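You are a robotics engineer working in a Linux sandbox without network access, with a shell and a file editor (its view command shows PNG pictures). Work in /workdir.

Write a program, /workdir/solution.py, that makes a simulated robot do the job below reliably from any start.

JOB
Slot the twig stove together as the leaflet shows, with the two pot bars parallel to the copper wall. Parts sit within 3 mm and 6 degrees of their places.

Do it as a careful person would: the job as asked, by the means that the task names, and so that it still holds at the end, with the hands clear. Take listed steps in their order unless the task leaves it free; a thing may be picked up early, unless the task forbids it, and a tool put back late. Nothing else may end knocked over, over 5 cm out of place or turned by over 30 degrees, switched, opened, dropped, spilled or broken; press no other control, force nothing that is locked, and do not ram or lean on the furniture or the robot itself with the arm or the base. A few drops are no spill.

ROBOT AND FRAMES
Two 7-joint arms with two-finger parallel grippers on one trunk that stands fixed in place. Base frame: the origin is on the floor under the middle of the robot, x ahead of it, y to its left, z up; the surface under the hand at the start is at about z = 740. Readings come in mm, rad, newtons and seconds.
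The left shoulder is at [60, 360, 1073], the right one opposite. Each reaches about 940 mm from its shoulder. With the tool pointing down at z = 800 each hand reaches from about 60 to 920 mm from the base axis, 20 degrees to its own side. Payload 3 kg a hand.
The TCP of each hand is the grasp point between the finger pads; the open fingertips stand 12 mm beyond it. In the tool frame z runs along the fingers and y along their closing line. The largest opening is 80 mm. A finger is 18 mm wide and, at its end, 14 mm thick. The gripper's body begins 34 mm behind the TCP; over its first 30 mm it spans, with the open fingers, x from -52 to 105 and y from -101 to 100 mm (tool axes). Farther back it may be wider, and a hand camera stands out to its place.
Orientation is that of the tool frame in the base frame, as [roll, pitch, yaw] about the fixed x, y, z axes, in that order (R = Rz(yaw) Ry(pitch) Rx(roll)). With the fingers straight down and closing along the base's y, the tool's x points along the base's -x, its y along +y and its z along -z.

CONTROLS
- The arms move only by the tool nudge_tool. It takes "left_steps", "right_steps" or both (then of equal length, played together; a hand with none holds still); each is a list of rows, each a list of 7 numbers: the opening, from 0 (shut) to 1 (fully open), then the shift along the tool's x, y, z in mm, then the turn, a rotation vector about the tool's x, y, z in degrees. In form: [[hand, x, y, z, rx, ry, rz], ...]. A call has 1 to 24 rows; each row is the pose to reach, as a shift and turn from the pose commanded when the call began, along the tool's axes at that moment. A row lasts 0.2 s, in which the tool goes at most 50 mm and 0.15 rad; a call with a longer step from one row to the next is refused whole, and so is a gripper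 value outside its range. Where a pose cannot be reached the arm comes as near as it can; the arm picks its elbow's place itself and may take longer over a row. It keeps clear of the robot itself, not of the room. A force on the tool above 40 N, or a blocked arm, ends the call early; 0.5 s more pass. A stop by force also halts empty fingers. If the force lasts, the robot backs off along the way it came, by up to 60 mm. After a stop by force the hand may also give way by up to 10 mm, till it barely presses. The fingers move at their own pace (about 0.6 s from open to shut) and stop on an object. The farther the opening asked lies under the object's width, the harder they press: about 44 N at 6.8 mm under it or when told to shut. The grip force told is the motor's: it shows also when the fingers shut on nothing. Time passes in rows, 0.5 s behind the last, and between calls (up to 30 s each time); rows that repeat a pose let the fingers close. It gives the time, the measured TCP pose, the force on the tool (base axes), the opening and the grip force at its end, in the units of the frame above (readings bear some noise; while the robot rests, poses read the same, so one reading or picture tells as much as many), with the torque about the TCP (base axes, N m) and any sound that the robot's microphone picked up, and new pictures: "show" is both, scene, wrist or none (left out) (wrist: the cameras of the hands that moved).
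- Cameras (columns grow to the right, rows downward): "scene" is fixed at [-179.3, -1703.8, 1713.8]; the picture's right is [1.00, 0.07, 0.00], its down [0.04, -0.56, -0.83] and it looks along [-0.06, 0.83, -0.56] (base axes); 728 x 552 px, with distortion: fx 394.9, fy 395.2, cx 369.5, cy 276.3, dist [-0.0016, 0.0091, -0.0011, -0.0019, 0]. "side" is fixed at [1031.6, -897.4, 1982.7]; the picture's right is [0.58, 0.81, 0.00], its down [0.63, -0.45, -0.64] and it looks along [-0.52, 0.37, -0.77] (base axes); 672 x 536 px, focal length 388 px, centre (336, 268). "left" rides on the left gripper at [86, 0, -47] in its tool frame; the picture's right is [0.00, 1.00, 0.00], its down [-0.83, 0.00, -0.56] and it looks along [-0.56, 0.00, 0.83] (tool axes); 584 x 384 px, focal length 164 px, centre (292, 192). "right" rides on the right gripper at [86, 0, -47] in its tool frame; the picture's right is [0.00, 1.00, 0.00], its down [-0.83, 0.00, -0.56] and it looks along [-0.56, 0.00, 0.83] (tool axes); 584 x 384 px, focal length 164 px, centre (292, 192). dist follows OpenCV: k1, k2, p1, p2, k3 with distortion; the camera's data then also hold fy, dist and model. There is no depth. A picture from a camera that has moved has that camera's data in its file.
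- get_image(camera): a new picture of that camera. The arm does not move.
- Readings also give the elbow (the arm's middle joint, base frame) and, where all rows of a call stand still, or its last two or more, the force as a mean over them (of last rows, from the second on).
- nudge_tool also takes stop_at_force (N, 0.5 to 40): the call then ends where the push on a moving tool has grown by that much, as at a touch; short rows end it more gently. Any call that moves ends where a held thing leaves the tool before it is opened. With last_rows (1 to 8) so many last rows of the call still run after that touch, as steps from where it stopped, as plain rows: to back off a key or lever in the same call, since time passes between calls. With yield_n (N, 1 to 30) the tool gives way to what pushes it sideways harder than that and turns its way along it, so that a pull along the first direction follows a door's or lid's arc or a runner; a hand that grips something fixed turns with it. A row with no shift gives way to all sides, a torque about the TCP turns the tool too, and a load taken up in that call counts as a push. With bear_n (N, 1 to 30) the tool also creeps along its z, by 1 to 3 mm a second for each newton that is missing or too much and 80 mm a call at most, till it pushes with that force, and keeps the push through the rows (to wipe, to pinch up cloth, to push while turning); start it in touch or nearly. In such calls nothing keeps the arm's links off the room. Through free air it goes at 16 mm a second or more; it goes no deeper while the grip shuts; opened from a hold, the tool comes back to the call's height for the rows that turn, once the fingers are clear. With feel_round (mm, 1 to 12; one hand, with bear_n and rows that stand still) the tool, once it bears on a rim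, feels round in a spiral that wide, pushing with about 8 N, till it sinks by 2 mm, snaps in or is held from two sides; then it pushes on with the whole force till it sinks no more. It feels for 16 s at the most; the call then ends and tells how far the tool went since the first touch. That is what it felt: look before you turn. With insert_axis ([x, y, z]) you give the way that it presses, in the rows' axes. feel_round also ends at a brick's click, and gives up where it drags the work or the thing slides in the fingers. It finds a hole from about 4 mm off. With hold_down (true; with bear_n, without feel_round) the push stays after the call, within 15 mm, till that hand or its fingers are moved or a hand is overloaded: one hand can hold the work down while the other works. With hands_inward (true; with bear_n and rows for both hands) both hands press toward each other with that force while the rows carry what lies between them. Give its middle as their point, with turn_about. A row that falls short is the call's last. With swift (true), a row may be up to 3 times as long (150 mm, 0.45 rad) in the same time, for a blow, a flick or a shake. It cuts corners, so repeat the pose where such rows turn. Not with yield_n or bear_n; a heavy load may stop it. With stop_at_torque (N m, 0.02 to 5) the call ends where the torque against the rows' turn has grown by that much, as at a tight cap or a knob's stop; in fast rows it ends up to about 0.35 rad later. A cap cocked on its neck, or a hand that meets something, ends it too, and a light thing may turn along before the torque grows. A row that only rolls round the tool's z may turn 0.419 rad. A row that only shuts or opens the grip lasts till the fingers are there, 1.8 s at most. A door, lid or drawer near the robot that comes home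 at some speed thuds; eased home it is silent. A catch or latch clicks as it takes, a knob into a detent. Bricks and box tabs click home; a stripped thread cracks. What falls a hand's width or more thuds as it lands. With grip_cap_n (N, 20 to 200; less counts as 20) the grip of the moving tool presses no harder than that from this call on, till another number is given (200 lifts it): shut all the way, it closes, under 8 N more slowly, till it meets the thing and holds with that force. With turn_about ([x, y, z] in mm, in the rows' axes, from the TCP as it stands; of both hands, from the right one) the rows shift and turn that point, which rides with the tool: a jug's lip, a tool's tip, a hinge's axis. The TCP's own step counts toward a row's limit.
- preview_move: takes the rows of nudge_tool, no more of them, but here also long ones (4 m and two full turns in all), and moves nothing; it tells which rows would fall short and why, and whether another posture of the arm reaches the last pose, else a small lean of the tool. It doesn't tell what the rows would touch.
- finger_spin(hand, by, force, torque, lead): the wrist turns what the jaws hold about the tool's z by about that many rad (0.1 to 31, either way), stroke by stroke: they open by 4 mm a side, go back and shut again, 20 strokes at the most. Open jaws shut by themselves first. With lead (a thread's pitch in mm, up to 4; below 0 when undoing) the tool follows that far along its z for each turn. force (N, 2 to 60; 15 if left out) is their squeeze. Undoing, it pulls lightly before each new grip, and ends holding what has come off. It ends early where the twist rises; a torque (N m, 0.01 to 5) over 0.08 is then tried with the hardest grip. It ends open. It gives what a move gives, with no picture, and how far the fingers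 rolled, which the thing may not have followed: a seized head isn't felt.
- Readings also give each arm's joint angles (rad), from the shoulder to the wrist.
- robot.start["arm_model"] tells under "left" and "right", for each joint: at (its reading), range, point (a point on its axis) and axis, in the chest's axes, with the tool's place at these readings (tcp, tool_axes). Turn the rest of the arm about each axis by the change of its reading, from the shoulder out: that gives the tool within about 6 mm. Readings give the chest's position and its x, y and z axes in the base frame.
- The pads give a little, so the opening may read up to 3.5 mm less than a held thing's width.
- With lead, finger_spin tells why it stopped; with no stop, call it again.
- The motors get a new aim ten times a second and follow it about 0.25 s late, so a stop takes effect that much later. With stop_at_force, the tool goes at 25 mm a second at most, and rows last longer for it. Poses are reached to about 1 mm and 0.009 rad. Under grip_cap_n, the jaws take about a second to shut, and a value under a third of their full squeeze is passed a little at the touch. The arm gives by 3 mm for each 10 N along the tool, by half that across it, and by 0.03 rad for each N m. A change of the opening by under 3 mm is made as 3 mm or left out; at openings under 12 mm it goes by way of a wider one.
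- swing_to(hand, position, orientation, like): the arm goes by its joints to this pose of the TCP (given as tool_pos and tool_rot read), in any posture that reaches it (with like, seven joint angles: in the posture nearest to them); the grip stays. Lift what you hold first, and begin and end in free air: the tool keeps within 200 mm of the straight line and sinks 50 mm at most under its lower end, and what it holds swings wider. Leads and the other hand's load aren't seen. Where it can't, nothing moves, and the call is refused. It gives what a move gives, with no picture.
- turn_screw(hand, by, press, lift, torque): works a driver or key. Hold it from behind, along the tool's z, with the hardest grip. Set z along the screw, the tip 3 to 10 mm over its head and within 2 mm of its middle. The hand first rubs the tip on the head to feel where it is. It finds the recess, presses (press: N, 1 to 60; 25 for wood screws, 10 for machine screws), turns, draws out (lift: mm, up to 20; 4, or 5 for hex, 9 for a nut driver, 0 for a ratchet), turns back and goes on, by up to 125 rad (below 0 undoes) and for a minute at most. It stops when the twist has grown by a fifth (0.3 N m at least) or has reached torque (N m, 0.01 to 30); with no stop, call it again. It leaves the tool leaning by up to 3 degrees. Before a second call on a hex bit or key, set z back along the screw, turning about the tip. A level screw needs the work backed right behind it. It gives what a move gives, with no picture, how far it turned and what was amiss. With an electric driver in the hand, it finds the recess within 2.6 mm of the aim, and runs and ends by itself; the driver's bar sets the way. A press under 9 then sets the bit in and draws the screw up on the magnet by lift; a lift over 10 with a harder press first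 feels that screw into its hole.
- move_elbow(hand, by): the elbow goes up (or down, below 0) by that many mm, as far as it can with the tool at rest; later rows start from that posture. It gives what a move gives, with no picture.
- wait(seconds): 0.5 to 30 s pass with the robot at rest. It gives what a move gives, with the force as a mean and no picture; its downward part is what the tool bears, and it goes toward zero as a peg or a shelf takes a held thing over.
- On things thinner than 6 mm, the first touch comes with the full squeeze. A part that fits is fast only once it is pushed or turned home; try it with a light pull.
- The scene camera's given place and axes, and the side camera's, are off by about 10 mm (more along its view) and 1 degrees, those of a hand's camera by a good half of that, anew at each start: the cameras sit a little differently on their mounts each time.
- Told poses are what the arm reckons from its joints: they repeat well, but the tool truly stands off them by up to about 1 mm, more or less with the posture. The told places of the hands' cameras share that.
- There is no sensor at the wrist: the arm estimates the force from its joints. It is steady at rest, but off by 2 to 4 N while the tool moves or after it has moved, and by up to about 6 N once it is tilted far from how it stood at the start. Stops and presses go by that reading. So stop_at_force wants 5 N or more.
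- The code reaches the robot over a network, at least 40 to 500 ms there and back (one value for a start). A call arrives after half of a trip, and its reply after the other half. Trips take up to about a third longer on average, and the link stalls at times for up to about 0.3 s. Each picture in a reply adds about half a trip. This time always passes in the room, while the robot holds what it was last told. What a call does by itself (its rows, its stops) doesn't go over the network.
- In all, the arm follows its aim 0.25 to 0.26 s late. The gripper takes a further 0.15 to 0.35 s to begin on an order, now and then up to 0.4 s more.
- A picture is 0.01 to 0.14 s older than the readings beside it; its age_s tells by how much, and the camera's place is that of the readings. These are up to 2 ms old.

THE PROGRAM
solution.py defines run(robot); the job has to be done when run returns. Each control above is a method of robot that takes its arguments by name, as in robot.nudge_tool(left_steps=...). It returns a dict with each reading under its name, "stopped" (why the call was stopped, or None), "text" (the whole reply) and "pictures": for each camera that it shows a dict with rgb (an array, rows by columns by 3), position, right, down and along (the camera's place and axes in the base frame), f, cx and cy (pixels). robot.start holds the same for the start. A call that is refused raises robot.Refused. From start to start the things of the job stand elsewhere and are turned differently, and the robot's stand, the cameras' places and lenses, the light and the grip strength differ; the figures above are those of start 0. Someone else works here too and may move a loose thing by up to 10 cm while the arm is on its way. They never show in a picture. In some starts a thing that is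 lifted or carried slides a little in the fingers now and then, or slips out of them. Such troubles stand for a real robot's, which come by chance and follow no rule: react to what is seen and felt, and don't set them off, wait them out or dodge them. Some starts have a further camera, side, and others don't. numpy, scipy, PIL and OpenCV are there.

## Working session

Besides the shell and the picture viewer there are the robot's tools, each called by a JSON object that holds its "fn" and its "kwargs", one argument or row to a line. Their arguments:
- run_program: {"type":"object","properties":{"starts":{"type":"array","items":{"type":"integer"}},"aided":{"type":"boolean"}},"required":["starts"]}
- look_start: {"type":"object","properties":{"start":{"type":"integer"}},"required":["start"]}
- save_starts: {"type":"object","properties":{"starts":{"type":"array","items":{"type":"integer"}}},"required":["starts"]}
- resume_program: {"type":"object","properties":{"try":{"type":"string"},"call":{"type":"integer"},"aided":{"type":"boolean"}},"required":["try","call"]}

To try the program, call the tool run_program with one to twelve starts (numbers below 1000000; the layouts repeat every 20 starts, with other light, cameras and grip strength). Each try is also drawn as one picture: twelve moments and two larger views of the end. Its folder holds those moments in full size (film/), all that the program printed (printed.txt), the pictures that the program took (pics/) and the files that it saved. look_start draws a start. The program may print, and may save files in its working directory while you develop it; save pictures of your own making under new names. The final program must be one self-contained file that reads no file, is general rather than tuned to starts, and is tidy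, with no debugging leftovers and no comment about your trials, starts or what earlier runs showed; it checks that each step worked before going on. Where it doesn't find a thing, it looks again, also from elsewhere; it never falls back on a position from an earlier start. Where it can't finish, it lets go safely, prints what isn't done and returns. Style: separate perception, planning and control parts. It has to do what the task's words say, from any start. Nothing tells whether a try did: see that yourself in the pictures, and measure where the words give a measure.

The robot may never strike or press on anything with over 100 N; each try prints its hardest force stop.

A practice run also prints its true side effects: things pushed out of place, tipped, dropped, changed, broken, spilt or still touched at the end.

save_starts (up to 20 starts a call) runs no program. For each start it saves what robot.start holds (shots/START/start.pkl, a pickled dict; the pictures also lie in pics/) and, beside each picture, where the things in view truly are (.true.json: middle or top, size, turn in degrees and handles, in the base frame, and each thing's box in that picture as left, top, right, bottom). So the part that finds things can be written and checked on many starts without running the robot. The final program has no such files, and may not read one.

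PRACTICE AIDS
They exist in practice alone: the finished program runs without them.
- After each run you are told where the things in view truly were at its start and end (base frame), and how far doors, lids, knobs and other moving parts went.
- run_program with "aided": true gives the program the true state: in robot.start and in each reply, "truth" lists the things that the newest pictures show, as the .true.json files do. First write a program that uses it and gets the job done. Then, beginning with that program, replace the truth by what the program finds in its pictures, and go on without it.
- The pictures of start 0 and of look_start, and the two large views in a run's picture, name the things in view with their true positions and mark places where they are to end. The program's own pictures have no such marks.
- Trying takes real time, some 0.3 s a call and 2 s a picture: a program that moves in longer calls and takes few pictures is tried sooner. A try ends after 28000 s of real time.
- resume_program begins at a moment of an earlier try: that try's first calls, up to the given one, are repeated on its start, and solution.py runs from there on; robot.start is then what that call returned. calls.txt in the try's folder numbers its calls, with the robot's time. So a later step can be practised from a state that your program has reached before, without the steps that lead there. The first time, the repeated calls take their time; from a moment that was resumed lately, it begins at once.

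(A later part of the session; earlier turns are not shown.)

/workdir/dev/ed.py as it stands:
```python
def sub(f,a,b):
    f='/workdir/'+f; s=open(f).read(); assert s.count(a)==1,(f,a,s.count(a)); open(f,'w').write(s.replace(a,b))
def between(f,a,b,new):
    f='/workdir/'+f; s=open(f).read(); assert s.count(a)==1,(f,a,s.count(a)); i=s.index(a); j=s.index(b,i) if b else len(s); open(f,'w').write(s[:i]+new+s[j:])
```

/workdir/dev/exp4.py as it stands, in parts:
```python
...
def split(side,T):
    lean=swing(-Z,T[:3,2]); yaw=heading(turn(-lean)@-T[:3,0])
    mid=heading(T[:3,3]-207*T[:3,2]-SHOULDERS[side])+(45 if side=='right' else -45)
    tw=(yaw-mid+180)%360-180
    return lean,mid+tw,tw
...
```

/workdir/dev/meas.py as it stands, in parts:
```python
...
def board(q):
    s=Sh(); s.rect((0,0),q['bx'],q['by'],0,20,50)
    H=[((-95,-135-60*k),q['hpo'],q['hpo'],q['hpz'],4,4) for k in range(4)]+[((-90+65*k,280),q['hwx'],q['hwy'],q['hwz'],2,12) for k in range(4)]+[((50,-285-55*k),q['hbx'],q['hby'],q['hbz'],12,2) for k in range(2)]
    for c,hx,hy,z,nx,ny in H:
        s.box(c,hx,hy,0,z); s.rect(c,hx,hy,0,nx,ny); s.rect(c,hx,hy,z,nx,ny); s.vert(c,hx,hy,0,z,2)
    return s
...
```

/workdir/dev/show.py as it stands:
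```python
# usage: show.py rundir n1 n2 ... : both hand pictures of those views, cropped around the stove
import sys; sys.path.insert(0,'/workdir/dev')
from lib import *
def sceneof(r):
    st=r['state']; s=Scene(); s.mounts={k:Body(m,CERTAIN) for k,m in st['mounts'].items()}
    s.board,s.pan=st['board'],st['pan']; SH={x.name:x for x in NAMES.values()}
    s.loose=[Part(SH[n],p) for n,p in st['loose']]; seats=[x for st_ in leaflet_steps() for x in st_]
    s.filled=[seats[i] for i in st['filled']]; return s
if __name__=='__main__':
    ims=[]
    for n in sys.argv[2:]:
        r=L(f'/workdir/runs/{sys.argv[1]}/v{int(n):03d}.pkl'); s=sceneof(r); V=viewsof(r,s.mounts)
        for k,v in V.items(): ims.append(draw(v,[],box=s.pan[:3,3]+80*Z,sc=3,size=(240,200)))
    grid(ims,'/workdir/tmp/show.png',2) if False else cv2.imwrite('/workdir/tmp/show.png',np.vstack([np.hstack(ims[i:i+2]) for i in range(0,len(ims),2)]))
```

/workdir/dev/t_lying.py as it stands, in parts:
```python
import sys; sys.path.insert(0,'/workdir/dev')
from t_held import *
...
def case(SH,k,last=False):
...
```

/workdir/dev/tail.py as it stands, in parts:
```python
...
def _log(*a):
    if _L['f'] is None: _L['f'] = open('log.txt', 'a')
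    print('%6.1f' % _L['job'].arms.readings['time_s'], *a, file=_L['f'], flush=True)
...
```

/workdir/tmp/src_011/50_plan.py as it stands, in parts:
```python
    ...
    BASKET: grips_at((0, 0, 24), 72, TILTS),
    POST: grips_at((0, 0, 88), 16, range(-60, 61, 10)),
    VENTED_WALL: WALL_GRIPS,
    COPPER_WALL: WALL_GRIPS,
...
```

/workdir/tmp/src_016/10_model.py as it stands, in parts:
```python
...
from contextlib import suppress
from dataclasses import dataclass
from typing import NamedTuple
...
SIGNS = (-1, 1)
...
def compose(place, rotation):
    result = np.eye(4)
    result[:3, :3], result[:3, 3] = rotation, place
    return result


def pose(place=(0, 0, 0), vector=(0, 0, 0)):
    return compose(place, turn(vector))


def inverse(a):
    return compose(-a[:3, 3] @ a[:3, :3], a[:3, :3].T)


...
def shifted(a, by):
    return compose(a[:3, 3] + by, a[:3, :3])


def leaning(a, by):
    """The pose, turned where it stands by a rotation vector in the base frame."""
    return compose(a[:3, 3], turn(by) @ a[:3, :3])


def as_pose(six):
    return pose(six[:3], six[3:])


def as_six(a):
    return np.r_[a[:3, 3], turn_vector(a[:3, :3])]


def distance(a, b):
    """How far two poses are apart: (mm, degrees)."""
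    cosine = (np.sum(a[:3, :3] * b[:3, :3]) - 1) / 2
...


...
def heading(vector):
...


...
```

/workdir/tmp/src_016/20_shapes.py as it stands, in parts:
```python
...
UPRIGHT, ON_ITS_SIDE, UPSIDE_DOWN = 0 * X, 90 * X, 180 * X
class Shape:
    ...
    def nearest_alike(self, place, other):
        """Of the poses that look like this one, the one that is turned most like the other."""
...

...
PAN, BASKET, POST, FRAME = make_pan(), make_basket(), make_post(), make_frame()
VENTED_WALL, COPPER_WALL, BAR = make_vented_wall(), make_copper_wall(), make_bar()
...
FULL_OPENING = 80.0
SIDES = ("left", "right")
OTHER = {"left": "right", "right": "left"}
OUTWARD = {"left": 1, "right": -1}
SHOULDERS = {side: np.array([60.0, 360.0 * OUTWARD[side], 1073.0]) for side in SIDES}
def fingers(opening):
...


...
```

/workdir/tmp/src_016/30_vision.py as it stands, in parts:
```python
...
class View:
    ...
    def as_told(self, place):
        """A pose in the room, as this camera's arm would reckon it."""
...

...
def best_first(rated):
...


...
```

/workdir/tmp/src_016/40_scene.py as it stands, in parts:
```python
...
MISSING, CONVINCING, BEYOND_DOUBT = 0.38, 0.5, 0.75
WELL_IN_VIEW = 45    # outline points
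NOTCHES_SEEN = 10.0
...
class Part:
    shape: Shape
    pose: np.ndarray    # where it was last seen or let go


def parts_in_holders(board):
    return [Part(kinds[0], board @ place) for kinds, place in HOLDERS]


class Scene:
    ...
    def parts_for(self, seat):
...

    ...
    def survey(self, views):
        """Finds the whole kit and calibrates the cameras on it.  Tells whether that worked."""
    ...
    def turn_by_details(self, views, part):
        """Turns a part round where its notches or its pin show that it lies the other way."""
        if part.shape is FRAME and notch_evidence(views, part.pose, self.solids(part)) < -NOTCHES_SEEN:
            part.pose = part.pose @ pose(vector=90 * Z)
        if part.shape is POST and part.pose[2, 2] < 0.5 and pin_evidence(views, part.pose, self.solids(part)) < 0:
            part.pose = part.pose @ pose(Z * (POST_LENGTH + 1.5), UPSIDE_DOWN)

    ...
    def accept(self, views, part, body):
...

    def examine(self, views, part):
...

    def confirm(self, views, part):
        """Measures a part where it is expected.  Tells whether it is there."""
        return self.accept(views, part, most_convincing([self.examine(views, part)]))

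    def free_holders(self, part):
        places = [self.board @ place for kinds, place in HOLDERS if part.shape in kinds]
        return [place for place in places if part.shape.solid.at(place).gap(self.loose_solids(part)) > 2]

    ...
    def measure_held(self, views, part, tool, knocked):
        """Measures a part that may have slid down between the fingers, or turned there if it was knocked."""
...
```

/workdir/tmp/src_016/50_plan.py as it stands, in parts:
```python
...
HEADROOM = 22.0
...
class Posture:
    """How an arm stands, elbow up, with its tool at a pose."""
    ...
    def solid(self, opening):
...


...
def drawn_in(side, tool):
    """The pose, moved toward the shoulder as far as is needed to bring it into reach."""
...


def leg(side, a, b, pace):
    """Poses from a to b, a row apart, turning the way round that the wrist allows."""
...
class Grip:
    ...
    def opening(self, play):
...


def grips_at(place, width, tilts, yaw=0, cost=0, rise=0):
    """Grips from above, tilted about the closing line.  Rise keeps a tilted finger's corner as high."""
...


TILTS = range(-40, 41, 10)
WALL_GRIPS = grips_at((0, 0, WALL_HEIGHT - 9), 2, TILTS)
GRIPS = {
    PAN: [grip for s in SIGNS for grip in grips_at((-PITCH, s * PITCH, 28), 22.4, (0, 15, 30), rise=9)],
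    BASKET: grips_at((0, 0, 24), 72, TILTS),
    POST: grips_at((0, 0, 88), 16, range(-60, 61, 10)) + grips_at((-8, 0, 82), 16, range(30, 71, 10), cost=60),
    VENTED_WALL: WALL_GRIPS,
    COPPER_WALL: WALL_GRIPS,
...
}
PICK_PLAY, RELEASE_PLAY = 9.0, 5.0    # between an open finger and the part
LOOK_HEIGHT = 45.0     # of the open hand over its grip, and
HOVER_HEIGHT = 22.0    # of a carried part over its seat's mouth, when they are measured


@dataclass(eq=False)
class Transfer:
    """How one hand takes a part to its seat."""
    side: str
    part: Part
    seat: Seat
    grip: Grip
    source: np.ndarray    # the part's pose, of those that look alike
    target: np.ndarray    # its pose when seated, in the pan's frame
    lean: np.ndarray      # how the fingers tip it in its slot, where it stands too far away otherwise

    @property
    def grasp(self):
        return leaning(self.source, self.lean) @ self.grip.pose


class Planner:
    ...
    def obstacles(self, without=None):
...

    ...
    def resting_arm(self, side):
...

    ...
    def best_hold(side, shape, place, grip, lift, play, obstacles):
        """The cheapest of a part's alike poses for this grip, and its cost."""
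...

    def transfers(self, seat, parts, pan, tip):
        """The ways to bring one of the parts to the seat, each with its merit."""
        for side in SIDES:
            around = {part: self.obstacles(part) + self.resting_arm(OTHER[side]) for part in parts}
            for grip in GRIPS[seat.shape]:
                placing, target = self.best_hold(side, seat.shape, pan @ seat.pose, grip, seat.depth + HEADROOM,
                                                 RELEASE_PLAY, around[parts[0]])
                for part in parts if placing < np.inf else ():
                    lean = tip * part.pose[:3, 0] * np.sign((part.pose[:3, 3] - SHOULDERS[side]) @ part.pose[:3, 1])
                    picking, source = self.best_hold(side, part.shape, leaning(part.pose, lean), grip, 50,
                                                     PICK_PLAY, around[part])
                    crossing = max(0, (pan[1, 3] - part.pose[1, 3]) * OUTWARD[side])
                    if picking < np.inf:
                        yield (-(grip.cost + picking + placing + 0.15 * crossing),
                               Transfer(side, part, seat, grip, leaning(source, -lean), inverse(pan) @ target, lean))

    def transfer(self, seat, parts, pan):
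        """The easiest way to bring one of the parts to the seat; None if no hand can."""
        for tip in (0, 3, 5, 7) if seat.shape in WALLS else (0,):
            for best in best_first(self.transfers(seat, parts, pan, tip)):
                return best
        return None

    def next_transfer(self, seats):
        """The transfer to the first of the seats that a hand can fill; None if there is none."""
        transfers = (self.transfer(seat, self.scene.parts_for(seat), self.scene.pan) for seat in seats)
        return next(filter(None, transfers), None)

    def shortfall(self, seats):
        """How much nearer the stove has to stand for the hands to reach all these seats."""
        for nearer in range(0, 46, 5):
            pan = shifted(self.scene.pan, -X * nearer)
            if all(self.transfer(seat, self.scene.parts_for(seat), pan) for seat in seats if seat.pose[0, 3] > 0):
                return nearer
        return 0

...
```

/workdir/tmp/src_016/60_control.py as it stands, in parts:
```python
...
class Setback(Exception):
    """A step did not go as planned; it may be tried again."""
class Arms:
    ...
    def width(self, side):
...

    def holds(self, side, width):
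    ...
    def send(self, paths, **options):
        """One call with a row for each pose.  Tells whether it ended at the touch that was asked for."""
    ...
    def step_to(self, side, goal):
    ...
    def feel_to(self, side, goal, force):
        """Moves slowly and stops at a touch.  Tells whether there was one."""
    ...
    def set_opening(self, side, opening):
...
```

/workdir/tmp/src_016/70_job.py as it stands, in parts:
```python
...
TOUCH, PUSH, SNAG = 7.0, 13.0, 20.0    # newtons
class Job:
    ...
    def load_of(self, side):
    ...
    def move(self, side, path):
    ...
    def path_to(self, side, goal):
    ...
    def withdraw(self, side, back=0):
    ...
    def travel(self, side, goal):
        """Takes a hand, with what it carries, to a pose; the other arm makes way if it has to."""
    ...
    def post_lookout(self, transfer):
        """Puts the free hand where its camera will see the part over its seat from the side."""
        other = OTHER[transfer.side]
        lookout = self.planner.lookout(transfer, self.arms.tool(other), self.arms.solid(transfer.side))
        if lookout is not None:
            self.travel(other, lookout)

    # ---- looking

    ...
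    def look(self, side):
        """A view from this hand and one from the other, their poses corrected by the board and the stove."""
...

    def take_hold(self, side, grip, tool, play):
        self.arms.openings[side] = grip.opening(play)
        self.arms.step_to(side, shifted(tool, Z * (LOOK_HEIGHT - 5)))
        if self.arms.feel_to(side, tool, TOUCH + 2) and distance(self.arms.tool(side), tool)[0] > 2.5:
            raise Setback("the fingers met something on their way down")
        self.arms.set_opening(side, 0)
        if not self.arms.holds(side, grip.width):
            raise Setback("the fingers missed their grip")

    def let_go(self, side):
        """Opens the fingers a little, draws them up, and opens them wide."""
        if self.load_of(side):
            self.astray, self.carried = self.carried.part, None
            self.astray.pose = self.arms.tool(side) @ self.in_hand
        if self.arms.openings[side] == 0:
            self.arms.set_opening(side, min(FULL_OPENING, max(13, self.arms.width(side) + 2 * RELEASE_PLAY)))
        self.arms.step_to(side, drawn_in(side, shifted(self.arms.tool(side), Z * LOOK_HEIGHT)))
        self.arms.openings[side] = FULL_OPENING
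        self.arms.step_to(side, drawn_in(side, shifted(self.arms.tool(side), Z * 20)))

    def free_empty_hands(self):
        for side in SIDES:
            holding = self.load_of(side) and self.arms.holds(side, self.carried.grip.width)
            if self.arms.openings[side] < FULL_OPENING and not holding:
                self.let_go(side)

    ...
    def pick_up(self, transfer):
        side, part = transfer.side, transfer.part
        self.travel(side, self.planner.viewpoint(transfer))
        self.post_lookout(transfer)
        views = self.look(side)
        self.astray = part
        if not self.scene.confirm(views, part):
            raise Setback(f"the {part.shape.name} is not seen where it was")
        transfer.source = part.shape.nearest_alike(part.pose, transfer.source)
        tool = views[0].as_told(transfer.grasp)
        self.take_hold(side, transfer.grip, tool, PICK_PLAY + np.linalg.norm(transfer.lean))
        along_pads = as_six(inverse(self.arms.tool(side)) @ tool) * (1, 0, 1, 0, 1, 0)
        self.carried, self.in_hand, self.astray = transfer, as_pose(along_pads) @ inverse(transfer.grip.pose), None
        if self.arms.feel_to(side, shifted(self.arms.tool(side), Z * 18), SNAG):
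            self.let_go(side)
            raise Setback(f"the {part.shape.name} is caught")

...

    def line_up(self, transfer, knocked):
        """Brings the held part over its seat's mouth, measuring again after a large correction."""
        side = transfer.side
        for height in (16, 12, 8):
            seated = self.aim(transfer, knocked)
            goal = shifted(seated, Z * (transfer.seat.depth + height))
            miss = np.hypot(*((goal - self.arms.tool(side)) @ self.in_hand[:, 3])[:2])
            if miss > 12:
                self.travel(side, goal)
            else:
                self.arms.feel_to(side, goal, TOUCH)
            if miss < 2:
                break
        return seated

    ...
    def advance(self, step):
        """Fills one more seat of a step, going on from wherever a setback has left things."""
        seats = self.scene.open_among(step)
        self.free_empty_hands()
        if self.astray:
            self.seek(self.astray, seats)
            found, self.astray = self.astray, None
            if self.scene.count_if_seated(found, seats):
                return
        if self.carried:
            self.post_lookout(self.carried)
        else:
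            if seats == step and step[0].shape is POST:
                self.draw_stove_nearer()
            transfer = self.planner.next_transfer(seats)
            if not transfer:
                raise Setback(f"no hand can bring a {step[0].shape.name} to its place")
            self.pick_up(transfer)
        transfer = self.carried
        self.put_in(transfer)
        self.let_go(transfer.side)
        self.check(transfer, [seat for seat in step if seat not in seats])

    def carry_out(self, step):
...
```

```bash
cd /workdir && cat > /tmp/e.py <<'EOF'
import sys; sys.path.insert(0,'/workdir/dev')
from ed import *
f='src/50_plan.py'
sub(f,"""    POST: grips_at((0, 0, 88), 16, range(-60, 61, 10)) + grips_at((-8, 0, 82), 16, range(30, 71, 10), cost=60),
""","""    POST: grips_at((0, 0, 88), 16, range(-60, 61, 10)),
""")
sub(f,'''TILTS = range(-40, 41, 10)
''','''def side_grips(place, width, tilts, yaw):
    """Grips on a part that lies on its side; the place is given as it lies."""
    return [Grip(pose(vector=-ON_ITS_SIDE) @ grip.pose, width, grip.cost)
            for turned in (yaw, yaw + 180) for grip in grips_at(place, width, tilts, turned)]


TILTS = range(-40, 41, 10)
''')
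sub(f,'''PICK_PLAY, RELEASE_PLAY =''','''SIDE_GRIPS = {
    POST: [grip for z in (18, 33, 48) for grip in side_grips((0, -z, 7), 16, (-30, 0, 30), 90)],
    COPPER_WALL: side_grips((38, -40.5, 10), 22.3, [0], 90) + side_grips((0, -10, 10), 19.5, [0], 0),
    BAR: [grip for x in (-47, -30, 30, 47) for grip in side_grips((x, -12, 9), 20.4 + 3 * (abs(x) > 35), [0], 0)],
}
PICK_PLAY, RELEASE_PLAY =''')
sub(f,'''    lean: np.ndarray      # how the fingers tip it in its slot, where it stands too far away otherwise
''','''    lean: np.ndarray      # how the fingers tip it in its slot, where it stands too far away otherwise
    relay: "Transfer" = None    # how the other hand takes it over, where this one cannot seat it
''')
between(f,'    def transfers(self, seat','    def transfer(self, seat','''    def placings(self, side, seat, pan, obstacles):
        """The grips with which a hand can seat a part: the cost, the grip and the part's pose on the pan."""
        for grip in GRIPS[seat.shape]:
            cost, target = self.best_hold(side, seat.shape, pan @ seat.pose, grip, seat.depth + HEADROOM,
                                          RELEASE_PLAY, obstacles)
            if cost < np.inf:
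                yield cost + grip.cost, grip, inverse(pan) @ target

    def transfers(self, seat, parts, pan, tip):
        """The ways to bring one of the parts to the seat, each with its merit."""
        for side in SIDES:
            around = {part: self.obstacles(part) + self.resting_arm(OTHER[side]) for part in parts}
            placings = self.placings(side, seat, pan, around[parts[0]])
            for (placing, grip, target), part in itertools.product(placings, parts):
                lean = tip * part.pose[:3, 0] * np.sign((part.pose[:3, 3] - SHOULDERS[side]) @ part.pose[:3, 1])
                picking, source = self.best_hold(side, part.shape, leaning(part.pose, lean), grip, 50, PICK_PLAY,
                                                 around[part])
                crossing = max(0, (pan[1, 3] - part.pose[1, 3]) * OUTWARD[side])
                if picking < np.inf:
                    yield (-(picking + placing + 0.15 * crossing),
                           Transfer(side, part, seat, grip, leaning(source, -lean), target, lean))

    def relays(self, first, placings):
        """The ways for the other hand to take a part over in mid-air, each with its merit."""
        side = OTHER[first.side]
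        middle = pose((500, self.scene.board[1, 3] / 2, 1020))
        for tilt, yaw in itertools.product((30, 45), range(0, 360, 30)):
            meeting = middle @ pose(vector=X * tilt * OUTWARD[first.side]) @ pose(vector=Z * yaw)
            giving = Posture(first.side, meeting @ first.grip.pose)
            giver = giving.solid(first.grip.width)
            for placing, grip, target in placings if giving.strain < np.inf else ():
                taking = Posture(side, meeting @ grip.pose)
                gap = taking.solid(grip.opening(PICK_PLAY)).gap(giver, 30)
                if taking.strain < np.inf and gap > 8:
                    slant = (giving.lean @ giving.lean + taking.lean @ taking.lean) / 100
                    yield (2 * gap - placing - giving.strain - taking.strain - slant,
                           Transfer(side, first.part, first.seat, grip, meeting, target, 0 * X))

    def handovers(self, seat, part):
        """The ways to lift a fallen part with one hand and seat it with the other, each with its merit."""
        for side in SIDES:
            around = self.obstacles(part)
            placings = list(self.placings(OTHER[side], seat, self.scene.pan, around + self.resting_arm(side)))
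            for grip in SIDE_GRIPS.get(part.shape, ()):
                picking, source = self.best_hold(side, part.shape, part.pose, grip, 50, PICK_PLAY,
                                                 around + self.resting_arm(OTHER[side]))
                first = Transfer(side, part, seat, grip, source, None, 0 * X)
                for merit, relay in self.relays(first, placings) if picking < np.inf else ():
                    yield merit - picking - grip.cost, replace(first, relay=relay)

''')
between(f,'    def next_transfer(self','    def shortfall','''    def next_transfer(self, seats):
        """The transfer to the first of the seats that one hand, or else both, can fill; None if there is none."""
        parts = self.scene.parts_for(seats[0])
        direct = (self.transfer(seat, parts, self.scene.pan) for seat in seats)
        relayed = (best for seat in seats for part in parts for best in best_first(self.handovers(seat, part)))
        return next(filter(None, itertools.chain(direct, relayed)), None)

''')
sub('src/10_model.py','from dataclasses import dataclass','from dataclasses import dataclass, replace')
EOF
python /tmp/e.py; cat > dev/t_hand.py <<'EOF'
from t_lying import *
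def one(k):
    s,P,part,seats=case(SH,k,True); t0=time.process_time()
    t=P.next_transfer(seats); out=f"{k} {(part.pose[:2,3]-s.board[:2,3]).round()} bx {s.board[0,3]:.0f} hd {heading(part.pose[:3,2]):.0f} t {time.process_time()-t0:.0f} "
    if t and t.relay:
        r=t.relay; g=Posture(t.side,r.source@t.grip.pose); q=Posture(r.side,r.grasp)
        out+=f"{t.side[0]} g1 {t.grip.pose[:3,3].round()} {t.grip.cost} g2 {r.grip.pose[:3,3].round()} {r.grip.cost} gap {q.solid(r.grip.opening(9)).gap(g.solid(t.grip.width)):.0f}/{q.solid(None).gap(g.solid(t.grip.width)):.0f} "+' | '.join(f'lean {p.lean[:2].round()} roll {p.roll:.0f} bend {p.bend:.0f} st {p.stretch:.0f}' for p in (g,q))
    elif t: out+='direct'
    return bool(t),out
if __name__=='__main__':
    SH={'post':POST,'bar':BAR,'copper':COPPER_WALL}[sys.argv[1]]
    R=Pool(2).map(one,range(int(sys.argv[2])))
    for r in R[:int(sys.argv[3])]: print(' '.join(r[1].split()))
    print(np.mean([r[0] for r in R]))
EOF
cd dev; for n in post bar copper; do OMP_NUM_THREADS=1 python t_hand.py $n 24 10; done
```

```text
0 [-152. -185.] bx 579 hd 81 t 4 r g1 [ 0. 7. 18.] 0 g2 [ 0. 0. 88.] 0 gap 11/50 lean [40. 33.] roll 37 bend 75 st 548 | lean [-45. -0.] roll -108 bend 56 st 387
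1 [-138. -307.] bx 728 hd 80 t 1 r g1 [ 0. 7. 33.] 0 g2 [ 0. 0. 88.] 0 gap 11/38 lean [40. 33.] roll 41 bend 80 st 515 | lean [-45. -0.] roll -101 bend 47 st 415
2 [-143. -436.] bx 729 hd 91 t 3 r g1 [ 0. 7. 33.] 0 g2 [ 0. 0. 88.] 0 gap 11/38 lean [40. 33.] roll 37 bend 76 st 544 | lean [-45. -0.] roll -106 bend 53 st 392
3 [-222. -225.] bx 778 hd -56 t 3 r g1 [ 0. 7. 33.] 0 g2 [ 0. 0. 88.] 0 gap 11/38 lean [40. 33.] roll 37 bend 76 st 544 | lean [-45. -0.] roll -106 bend 54 st 392
4 [-29. -97.] bx 728 hd 164 t 1
5 [ -71. -170.] bx 629 hd -90 t 1
6 [-153. -294.] bx 679 hd -73 t 3 r g1 [ 0. 7. 18.] 0 g2 [ 0. 0. 88.] 0 gap 11/50 lean [40. 33.] roll 40 bend 77 st 527 | lean [-45. -0.] roll -105 bend 51 st 398
7 [ -43. -270.] bx 729 hd 92 t 3 r g1 [ 0. 7. 33.] 0 g2 [ 0. 0. 88.] 0 gap 11/38 lean [40. 33.] roll 38 bend 77 st 533 | lean [-45. -0.] roll -104 bend 51 st 398
8 [-61. -10.] bx 729 hd -85 t 0
9 [-132. -10.] bx 729 hd 60 t 0
0.5833333333333334
0 [ 43. -157.] bx 579 hd 173 t 3 r g1 [47. 9. 12.] 0 g2 [-20. 0. 27.] 30 gap 11/15 lean [40. 33.] roll -53 bend 74 st 506 | lean [-50. 10.] roll -113 bend 61 st 422
1 [ 59. -158.] bx 728 hd 22 t 1 r g1 [30. 9. 12.] 0 g2 [-20. 0. 28.] 40 gap 8/8 lean [45. -0.] roll 137 bend 43 st 374 | lean [-43. 22.] roll -131 bend 67 st 504
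2 [ 18. -173.] bx 729 hd 62 t 2 r g1 [-47. 9. 12.] 0 g2 [20. 0. 27.] 30 gap 8/15 lean [40. 33.] roll -51 bend 77 st 576 | lean [-40. -9.] roll -104 bend 33 st 362
3 [ 101. -155.] bx 778 hd 165 t 0
4 [ 19. -217.] bx 728 hd 106 t 3 r g1 [47. 9. 12.] 0 g2 [-20. 0. 27.] 30 gap 11/15 lean [40. 33.] roll -50 bend 76 st 486 | lean [-50. 10.] roll -111 bend 58 st 434
5 [ 18. -229.] bx 629 hd -90 t 6 r g1 [47. 9. 12.] 0 g2 [-20. 0. 27.] 30 gap 11/15 lean [45. -0.] roll -47 bend 37 st 396 | lean [-45. 11.] roll -137 bend 59 st 444
6 [ 78. -161.] bx 679 hd -144 t 2 r g1 [30. 9. 12.] 0 g2 [-20. 0. 28.] 40 gap 8/8 lean [45. -0.] roll -46 bend 39 st 397 | lean [-43. 22.] roll -134 bend 69 st 487
7 [ 35. -142.] bx 729 hd 18 t 2 r g1 [-47. 9. 12.] 0 g2 [20. 0. 27.] 30 gap 11/15 lean [40. 33.] roll 130 bend 78 st 566 | lean [-40. -9.] roll -102 bend 31 st 373
8 [ 0. -183.] bx 729 hd 82 t 2 r g1 [-47. 9. 12.] 0 g2 [20. 0. 27.] 30 gap 8/15 lean [40. 33.] roll -51 bend 77 st 576 | lean [-40. -9.] roll -104 bend 33 st 362
9 [ 96. -165.] bx 729 hd -96 t 1 r g1 [-30. 9. 12.] 0 g2 [20. 0. 28.] 40 gap 8/8 lean [26. 64.] roll -55 bend 112 st 663 | lean [-27. -10.] roll -56 bend 30 st 391
0.8333333333333334
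0 [ 86. 143.] bx 579 hd -157 t 1
1 [ 60. 134.] bx 728 hd 22 t 1 l g1 [38. 10. 40.] 0 g2 [ 0. 0. 72.] 0 gap 9/14 lean [-45. -0.] roll -39 bend 42 st 478 | lean [45. -0.] roll -44 bend 51 st 392
2 [ 37. 114.] bx 729 hd 91 t 1 l g1 [38. 10. 40.] 0 g2 [ 0. 0. 72.] 10 gap 9/18 lean [-45. -0.] roll -44 bend 46 st 445 | lean [ 45. -11.] roll -46 bend 33 st 390
3 [-54. 180.] bx 778 hd -49 t 1 l g1 [38. 10. 40.] 0 g2 [ 0. 0. 72.] 10 gap 9/18 lean [-45. -0.] roll -44 bend 46 st 445 | lean [ 45. -11.] roll -46 bend 33 st 390
4 [ 61. 141.] bx 728 hd 106 t 1 l g1 [38. 10. 40.] 0 g2 [ 0. 0. 72.] 20 gap 9/13 lean [-54. 36.] roll 129 bend 83 st 540 | lean [ 19. -18.] roll -112 bend 28 st 418
5 [ 53. 182.] bx 629 hd -90 t 1 l g1 [38. 10. 40.] 0 g2 [ 0. 0. 72.] 20 gap 9/13 lean [-54. 36.] roll 128 bend 85 st 533 | lean [ 19. -18.] roll -115 bend 28 st 432
6 [101. 205.] bx 679 hd -133 t 0
7 [ 10. 147.] bx 729 hd -94 t 0
8 [ 55. 162.] bx 729 hd -137 t 1 l g1 [38. 10. 40.] 0 g2 [ 0. 0. 72.] 10 gap 9/18 lean [-45. -0.] roll -44 bend 46 st 445 | lean [ 45. -11.] roll -46 bend 33 st 390
9 [127. 183.] bx 729 hd -96 t 0 l g1 [38. 10. 40.] 0 g2 [ 0. 0. 72.] 20 gap 9/13 lean [-54. 36.] roll 128 bend 85 st 533 | lean [ 19. -18.] roll -115 bend 28 st 432
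0.625
```

```bash
cd /workdir && cat > /tmp/e.py <<'EOF'
import sys; sys.path.insert(0,'/workdir/dev')
from ed import *
f='src/50_plan.py'
sub(f,"middle = pose((500, self.scene.board[1, 3] / 2, 1020))","middle = pose(self.scene.board[:3, 3] * (1, 0.5, 1) + (-80, 0, 280))")
sub(f,"for z in (18, 33, 48) for grip in side_grips((0, -z, 7), 16, (-30, 0, 30), 90)","for z in (18, 36, 54) for grip in side_grips((0, -z, 7), 16, TILTS[::2], 90)")
f='src/40_scene.py'
between(f,'    def confirm(self','    def free_holders','''    def confirm(self, views, part, least=CONVINCING):
        """Measures a part where it is expected.  Tells whether it is there."""
        body = self.examine(views, part)
        return body.support > least and self.accept(views, part, body)

''')
f='src/70_job.py'
between(f,'    def take_hold(self','        if self.arms.feel_to(side, tool, TOUCH + 2)','''    def take_hold(self, side, grip, tool, play, back=Z):
        self.arms.openings[side] = grip.opening(play)
        self.arms.step_to(side, shifted(tool, back * (LOOK_HEIGHT - 5)))
''')
between(f,'    def let_go(self','    def free_empty_hands','''    def grasp(self, transfer, view, back=Z):
        """Grips a part where the hand's view has just shown it."""
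        side, part = transfer.side, transfer.part
        source = part.shape.nearest_alike(part.pose, transfer.source)
        if distance(source, transfer.source)[1] > 30:
            raise Setback(f"the {part.shape.name} lies another way round")
        transfer.source = source
        tool = view.as_told(transfer.grasp)
        self.take_hold(side, transfer.grip, tool, PICK_PLAY + np.linalg.norm(transfer.lean), back)
        along_pads = as_six(inverse(self.arms.tool(side)) @ tool) * (1, 0, 1, 0, 1, 0)
        self.carried, self.in_hand, self.astray = transfer, as_pose(along_pads) @ inverse(transfer.grip.pose), None

    def let_go(self, side, back=Z):
        """Opens the fingers a little, draws them back, and opens them wide."""
        if self.load_of(side):
            self.astray, self.carried = self.carried.part, None
            self.astray.pose = self.arms.tool(side) @ self.in_hand
        if self.arms.openings[side] == 0:
            self.arms.set_opening(side, min(FULL_OPENING, max(13, self.arms.width(side) + 2 * RELEASE_PLAY)))
        self.arms.step_to(side, drawn_in(side, shifted(self.arms.tool(side), back * LOOK_HEIGHT)))
        self.arms.openings[side] = FULL_OPENING
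        self.arms.step_to(side, drawn_in(side, shifted(self.arms.tool(side), back * 20)))

''')
between(f,'        if not self.scene.confirm(views, part):\n            raise Setback(f"the {part.shape.name} is not seen where','    def line_up','''        if not self.scene.confirm(views, part, STILL_THERE.get(part.shape, MISSING)):
            raise Setback(f"the {part.shape.name} is not seen where it was")
        self.grasp(transfer, views[0])
        if self.arms.feel_to(side, shifted(self.arms.tool(side), Z * 18), SNAG):
            self.let_go(side)
            raise Setback(f"the {part.shape.name} is caught")

    def hand_over(self, transfer):
        giver, relay = transfer.side, transfer.relay
        back = -relay.grasp[:3, 2]
        self.withdraw(relay.side)
        self.travel(giver, relay.source @ transfer.grip.pose)
        self.move(relay.side, self.path_to(relay.side, shifted(relay.grasp, back * MEETING_APPROACH)))
        self.arms.step_to(relay.side, shifted(relay.grasp, back * LOOK_HEIGHT))
        self.grasp(relay, self.measure(transfer, True)[1], back)
        self.let_go(giver, -self.arms.tool(giver)[:3, 2])
        self.arms.step_to(giver, self.arms.tool(giver) @ pose(-Z * MEETING_APPROACH / 2))

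    def measure(self, transfer, knocked):
        """Finds out how the part sits in the fingers.  Gives the views that showed it."""
        if not self.arms.holds(transfer.side, transfer.grip.width):
            raise Setback(f"the {transfer.part.shape.name} slipped out")
        views = self.look(transfer.side)
        tool = views[0].tool.pose
        transfer.part.pose = tool @ self.in_hand
        self.scene.measure_held(views, transfer.part, tool, knocked)
        self.in_hand = inverse(tool) @ transfer.part.pose
        return views

    def aim(self, transfer, knocked):
        """The tool's pose at which the held part, as it is seen now, would be seated."""
        view = self.measure(transfer, knocked)[0]
        return view.as_told(self.scene.pan @ transfer.target @ inverse(self.in_hand))

''')
sub(f,'''        self.post_lookout(transfer)
        views = self.look(side)
''','''        self.post_lookout(transfer)
        views = self.look(side)
''')
sub(f,'''        other = OTHER[transfer.side]
        lookout = self.planner.lookout(transfer, self.arms.tool(other), self.arms.solid(transfer.side))
        if lookout is not None:
            self.travel(other, lookout)
''','''        other = OTHER[transfer.side]
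        if not transfer.relay:
            lookout = self.planner.lookout(transfer, self.arms.tool(other), self.arms.solid(transfer.side))
            if lookout is not None:
                self.travel(other, lookout)
''')
sub(f,'''            self.pick_up(transfer)
        transfer = self.carried
''','''            self.pick_up(transfer)
        if self.carried.relay:
            self.hand_over(self.carried)
            self.post_lookout(self.carried)
        transfer = self.carried
''')
sub('src/50_plan.py','''HOVER_HEIGHT = 22.0    # of a carried part over its seat's mouth, when they are measured
''','''HOVER_HEIGHT = 22.0    # of a carried part over its seat's mouth, when they are measured
MEETING_APPROACH = 140.0
''')
sub('src/40_scene.py','''WELL_IN_VIEW = 45 ''','''STILL_THERE = {FRAME: 0.65, BASKET: CONVINCING}    # for the parts that no holder keeps in place
WELL_IN_VIEW = 45 ''')
EOF
python /tmp/e.py; cat > dev/exp8.py <<'EOF'


def _topple(job, t, off, yaw, lean):
    """Lays the held part down: leans it about its length and lets it fall from low."""
    side, A, S = t.side, job.arms, job.scene
    part = leaning(pose(S.board[:3, 3] + off + Z * 12, Z * yaw) @ compose((0, 0, 0), t.source[:3, :3]), 0 * X)
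    tool = part @ t.grip.pose
    tool = leaning(part, lean * tool[:3, 0]) @ t.grip.pose
    job.travel(side, tool)
    A.openings[side] = 80.0
    A.send({side: [tool, tool, tool] + leg(side, tool, shifted(tool, 90 * Z), 15)})
    job.let_go(side)
    _log('DROP', t.part.shape.name, 0, job.astray.pose[:3, 3])

def _assemble(job):
    job.survey()
    rng = np.random.default_rng(int(abs(job.arms.robot.start['left_tool_pos'][0] * 1000)))
    for k, step in enumerate(job.steps):
        off = {1: (-105, -20, 0), 3: (-40, 150, 0), 5: (20, -170, 8)}.get(k)
        if off:
            t = job.planner.next_transfer(step)
            job.pick_up(t)
            _topple(job, t, np.array(off), rng.uniform(-25, 25), rng.choice(SIGNS) * 18)
        try:
            job.carry_out(step)
        except Setback as e:
            print('failed', e); raise
Job.assemble = _assemble
SPARE_TRIES = 3
EOF
dev/build.sh dev/exp8.py
```

```text
1848 solution.py
```

{"fn": "run_program", "kwargs": {
  "starts": [7,13],
  "aided": true
}}

```text
start 7: the program ran to its end; ended at 241 s after 119 calls; force stops 0; side effects: none; picture: runs/017_start7/film.png
truly, at the start (base frame, mm): black fire basket middle [524.0, -70.0, 765.0], turned -132.0 degrees; grooved corner post middle [584.0, -155.0, 805.0], turned -90.0 degrees; grooved corner post middle [584.0, -215.0, 805.0], turned -90.0 degrees; grooved corner post middle [584.0, -275.0, 805.0], turned -90.0 degrees; grooved corner post middle [584.0, -335.0, 805.0], turned -90.0 degrees; vented stove wall middle [590.0, 260.0, 790.0], turned -90.0 degrees; vented stove wall middle [655.0, 260.0, 790.0], turned -90.0 degrees; vented stove wall middle [720.0, 260.0, 790.0], turned -90.0 degrees; copper feed wall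 middle [784.0, 260.0, 790.0], turned -90.0 degrees; black top frame middle [729.0, -195.0, 758.0], turned -90.0 degrees; pot bar middle [729.0, -305.0, 761.0], turned 0.0 degrees; pot bar middle [729.0, -360.0, 761.0], turned 0.0 degrees; square ash pan middle [704.0, -20.0, 765.0], turned -90.0 degrees; twig stove board middle [679.0, -20.0, 751.0], turned -90.0 degrees
truly, at the end (base frame, mm): black fire basket middle [705.0, -20.0, 778.0], turned -173.0 degrees; grooved corner post middle [602.0, -99.0, 757.0], turned -157.0 degrees; grooved corner post middle [758.0, -74.0, 817.0], turned -90.0 degrees; grooved corner post middle [650.0, -74.0, 817.0], turned -90.0 degrees; grooved corner post middle [758.0, 34.0, 817.0], turned -180.0 degrees; vented stove wall middle [590.0, 260.0, 790.0], turned -90.0 degrees; vented stove wall middle [655.0, 260.0, 790.0], turned -90.0 degrees; vented stove wall middle [720.0, 260.0, 790.0], turned -90.0 degrees; copper feed wall middle [784.0, 260.0, 790.0], turned -90.0 degrees; black top frame middle [729.0, -195.0, 758.0], turned -90.0 degrees; pot bar middle [729.0, -305.0, 761.0], turned 0.0 degrees; pot bar middle [729.0, -360.0, 761.0], turned 0.0 degrees
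Setback: no hand can bring a corner post to its place
Setback: no hand can bring a corner post to its place
Setback: no hand can bring a corner post to its place
Setback: no hand can bring a corner post to its place
failed a corner post could not be put in
Giving up: a corner post could not be put in
Not done; not in place: corner post, vented wall, vented wall, vented wall, copper wall, top frame, pot bar, pot bar

start 13: the program ran to its end; ended at 297 s after 132 calls; force stops 0; side effects: none; picture: runs/017_start13/film.png
truly, at the start (base frame, mm): black fire basket middle [678.0, 123.0, 766.0], turned 123.0 degrees; grooved corner post middle [534.0, -155.0, 805.0], turned -90.0 degrees; grooved corner post middle [534.0, -215.0, 805.0], turned -90.0 degrees; grooved corner post middle [534.0, -275.0, 805.0], turned -90.0 degrees; grooved corner post middle [534.0, -335.0, 805.0], turned -90.0 degrees; vented stove wall middle [540.0, 260.0, 790.0], turned -90.0 degrees; vented stove wall middle [605.0, 260.0, 790.0], turned -90.0 degrees; vented stove wall middle [670.0, 260.0, 790.0], turned -90.0 degrees; copper feed wall middle [734.0, 260.0, 790.0], turned -90.0 degrees; black top frame middle [679.0, -195.0, 758.0], turned -90.0 degrees; pot bar middle [679.0, -305.0, 761.0], turned 0.0 degrees; pot bar middle [679.0, -360.0, 761.0], turned 0.0 degrees; square ash pan middle [654.0, -20.0, 765.0], turned -90.0 degrees; twig stove board middle [629.0, -20.0, 751.0], turned -90.0 degrees
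truly, at the end (base frame, mm): black fire basket middle [653.0, -20.0, 778.0], turned 89.0 degrees; grooved corner post middle [536.0, 24.0, 757.0], turned -5.0 degrees; grooved corner post middle [708.0, -74.0, 817.0], turned -90.0 degrees; grooved corner post middle [708.0, 34.0, 817.0], turned -90.0 degrees; grooved corner post middle [600.0, -74.0, 817.0], turned -90.0 degrees; vented stove wall middle [540.0, 260.0, 790.0], turned -90.0 degrees; vented stove wall middle [605.0, 260.0, 790.0], turned -90.0 degrees; vented stove wall middle [670.0, 260.0, 790.0], turned -90.0 degrees; copper feed wall middle [734.0, 260.0, 790.0], turned -90.0 degrees; black top frame middle [679.0, -195.0, 758.0], turned -90.0 degrees; pot bar middle [679.0, -305.0, 761.0], turned 0.0 degrees; pot bar middle [679.0, -360.0, 761.0], turned 0.0 degrees
Setback: the corner post lies another way round
Setback: no hand can bring a corner post to its place
Setback: no hand can bring a corner post to its place
Setback: no hand can bring a corner post to its place
failed a corner post could not be put in
Giving up: a corner post could not be put in
Not done; not in place: corner post, vented wall, vented wall, vented wall, copper wall, top frame, pot bar, pot bar
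```

```bash
cd /workdir && cat > /tmp/e.py <<'EOF'
import sys; sys.path.insert(0,'/workdir/dev')
from ed import *
f='src/50_plan.py'
between(f,'    def next_transfer(self','    def shortfall','''    def next_transfer(self, seats):
        """The transfer to the first of the seats that can be filled, of a fallen part if any; or None."""
        parts = self.scene.parts_for(seats[0])
        relayed = (best for part in parts if part.fallen for seat in seats
                   for best in best_first(self.handovers(seat, part)))
        direct = (self.transfer(seat, parts, self.scene.pan) for seat in seats)
        return next(filter(None, itertools.chain(relayed, direct)), None)

''')
f='src/40_scene.py'
sub(f,'''    pose: np.ndarray    # where it was last seen or let go
''','''    pose: np.ndarray    # where it was last seen or let go

    @property
    def fallen(self):
        return abs(self.pose[2, 2]) < 0.6
''')
sub(f,'part.shape is POST and part.pose[2, 2] < 0.5 and','part.shape is POST and part.fallen and')
EOF
python /tmp/e.py; for s in 7 13; do grep -E 'FIND|PLAN|SETBACK|DROP|views' runs/017_start$s/log.txt | tr -s ' ' | cut -c1-130 | awk '/views/{v=$3;next}{print v,$0}' | head -14; done; cat dev/showt.py
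```

```text
5  15.3 PLAN fire basket ('right', 20, array([528.02, -69.95, 748.41, 0.17, -15.78, -3.98]), array([0., 0., 0.]))
8  65.0 PLAN corner post ('right', 0, array([ 583.73, -155.11, 748.55, -0.02, -0.01, -0.03]), array([ 0., -0., 0.]))
9  88.2 DROP corner post 0 [573.67 -40.45 849.66]
12  109.3 FIND corner post True [ 707. 154.78 761.98 17.45 122.29 -125.57]
12  109.3 PLAN corner post ('right', 0, array([ 583.69, -215.11, 748.57, -0.02, -0.01, -0.03]), array([ 0., -0., 0.]))
16  166.8 PLAN corner post ('right', 20, array([ 583.62, -335.11, 748.62, -0.03, 0.01, 89.97]), array([ 0., -0., 0.]))
19  197.4 PLAN corner post ('right', 0, array([ 583.66, -275.11, 748.6 , -0.02, -0.01, -0.03]), array([ 0., -0., 0.]))
22  224.2 PLAN corner post None
22  224.2 SETBACK in advance no hand can bring a corner post to its place
22  224.2 PLAN corner post None
22  224.2 SETBACK in advance no hand can bring a corner post to its place
22  224.2 PLAN corner post None
22  224.2 SETBACK in advance no hand can bring a corner post to its place
22  224.2 PLAN corner post None
5  18.4 PLAN fire basket ('left', 0, array([678.12, 122.83, 749.15, -1.13, 0.94, 36.01]), array([-0., -0., 0.]))
8  70.9 PLAN corner post ('right', 0, array([ 533.73, -154.88, 748.94, 0.02, -0.02, -0.03]), array([ 0., -0., 0.]))
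9  114.7 DROP corner post 0 [523.55 -39.18 850.64]
12  133.4 FIND corner post True [ 544.51 70.16 756.97 -9.61 -121.16 121.41]
12  133.4 PLAN corner post ('right', 0, array([ 533.69, -214.88, 748.93, 0.02, -0.02, -0.03]), array([ 0., -0., 0.]))
15  178.4 PLAN corner post ('right', 0, array([ 533.66, -274.88, 748.91, 0.02, -0.02, -0.03]), array([ 0., -0., 0.]))
18  212.5 PLAN corner post ('right', 10, array([ 533.62, -334.88, 748.89, 0.02, -0.02, -0.03]), array([ 0., -0., 0.]))
21  245.6 PLAN corner post None
22  256.8 SETBACK in pick_up the corner post lies another way round
25  280.3 FIND corner post True [525.11 -32.3 757.28 15.07 122.2 124.81]
25  280.3 PLAN corner post None
25  280.3 SETBACK in advance no hand can bring a corner post to its place
25  280.3 PLAN corner post None
25  280.3 SETBACK in advance no hand can bring a corner post to its place
# usage: showt.py run x,y,z n... : hand pictures around a point
import sys; sys.path.insert(0,'/workdir/dev')
from show import *
ims=[]
for a in sys.argv[1:]:
    run,p,ns=a.split(':'); p=np.array(eval(p),float)
    for n in eval(ns+','):
        r=L(f'/workdir/runs/{run}/v{int(n):03d}.pkl'); s=sceneof(r)
        for k,v in viewsof(r,s.mounts).items(): ims.append(draw(v,[],box=p,sc=2,size=(240,180)))
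    T=[t for x in r['truths'].values() for t in (x or [])]
    if T: t=min(T,key=lambda t:np.linalg.norm(t['centre']-p)); print({k:v for k,v in t.items() if k!='box'})
while len(ims)%3: ims.append(ims[0]*0)
cv2.imwrite('/workdir/tmp/show.png',np.vstack([np.hstack(ims[i:i+3]) for i in range(0,len(ims),3)]))
```

```bash
cd /workdir && python dev/showt.py 017_start7:602,-99,757:10,11,12 017_start7:707,100,760:10,11,12 017_start13:536,24,757:10,11,12 >/dev/null; awk '/views 12/{f=1} f&&/FIND/{exit} f' runs/017_start7/log.txt | tr -s ' ' | cut -c1-60 | grep corner | awk '{printf "%s ",$5}'
```

```text
0.26/125 0.17/108 0.26/156 0.16/65 0.08/65 0.19/113 0.26/136 0.15/77 0.13/120 0.10/216 0.10/196 0.10/196 0.19/203 0.41/304 0.35/285 0.15/168 0.12/171 0.21/217 0.19/234 0.20/137 0.15/124 0.30/99 0.23/96 0.36/283 0.33/290 0.66/219 0.55/225 0.62/226 0.61/219 0.62/200 0.62/217 0.69/213 0.57/181 0.59/220 0.60/220 0.50/210 0.33/229 0.43/183 0.41/178 0.68/92 0.67/92 0.65/176 0.43/210 0.47/211 0.42/233 0.68/221 0.54/218 0.64/201 0.48/225 0.67/218 0.33/227 0.57/111 0.58/109 0.53/121 0.54/117 0.37/213 0.21/217 0.42/203 0.44/192 0.43/232 0.37/260 0.65/193 0.59/207 0.64/215 0.27/233 0.41/170 0.33/185 0.47/216 0.48/216 0.43/245 0.43/204 0.41/211 0.46/241 
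```

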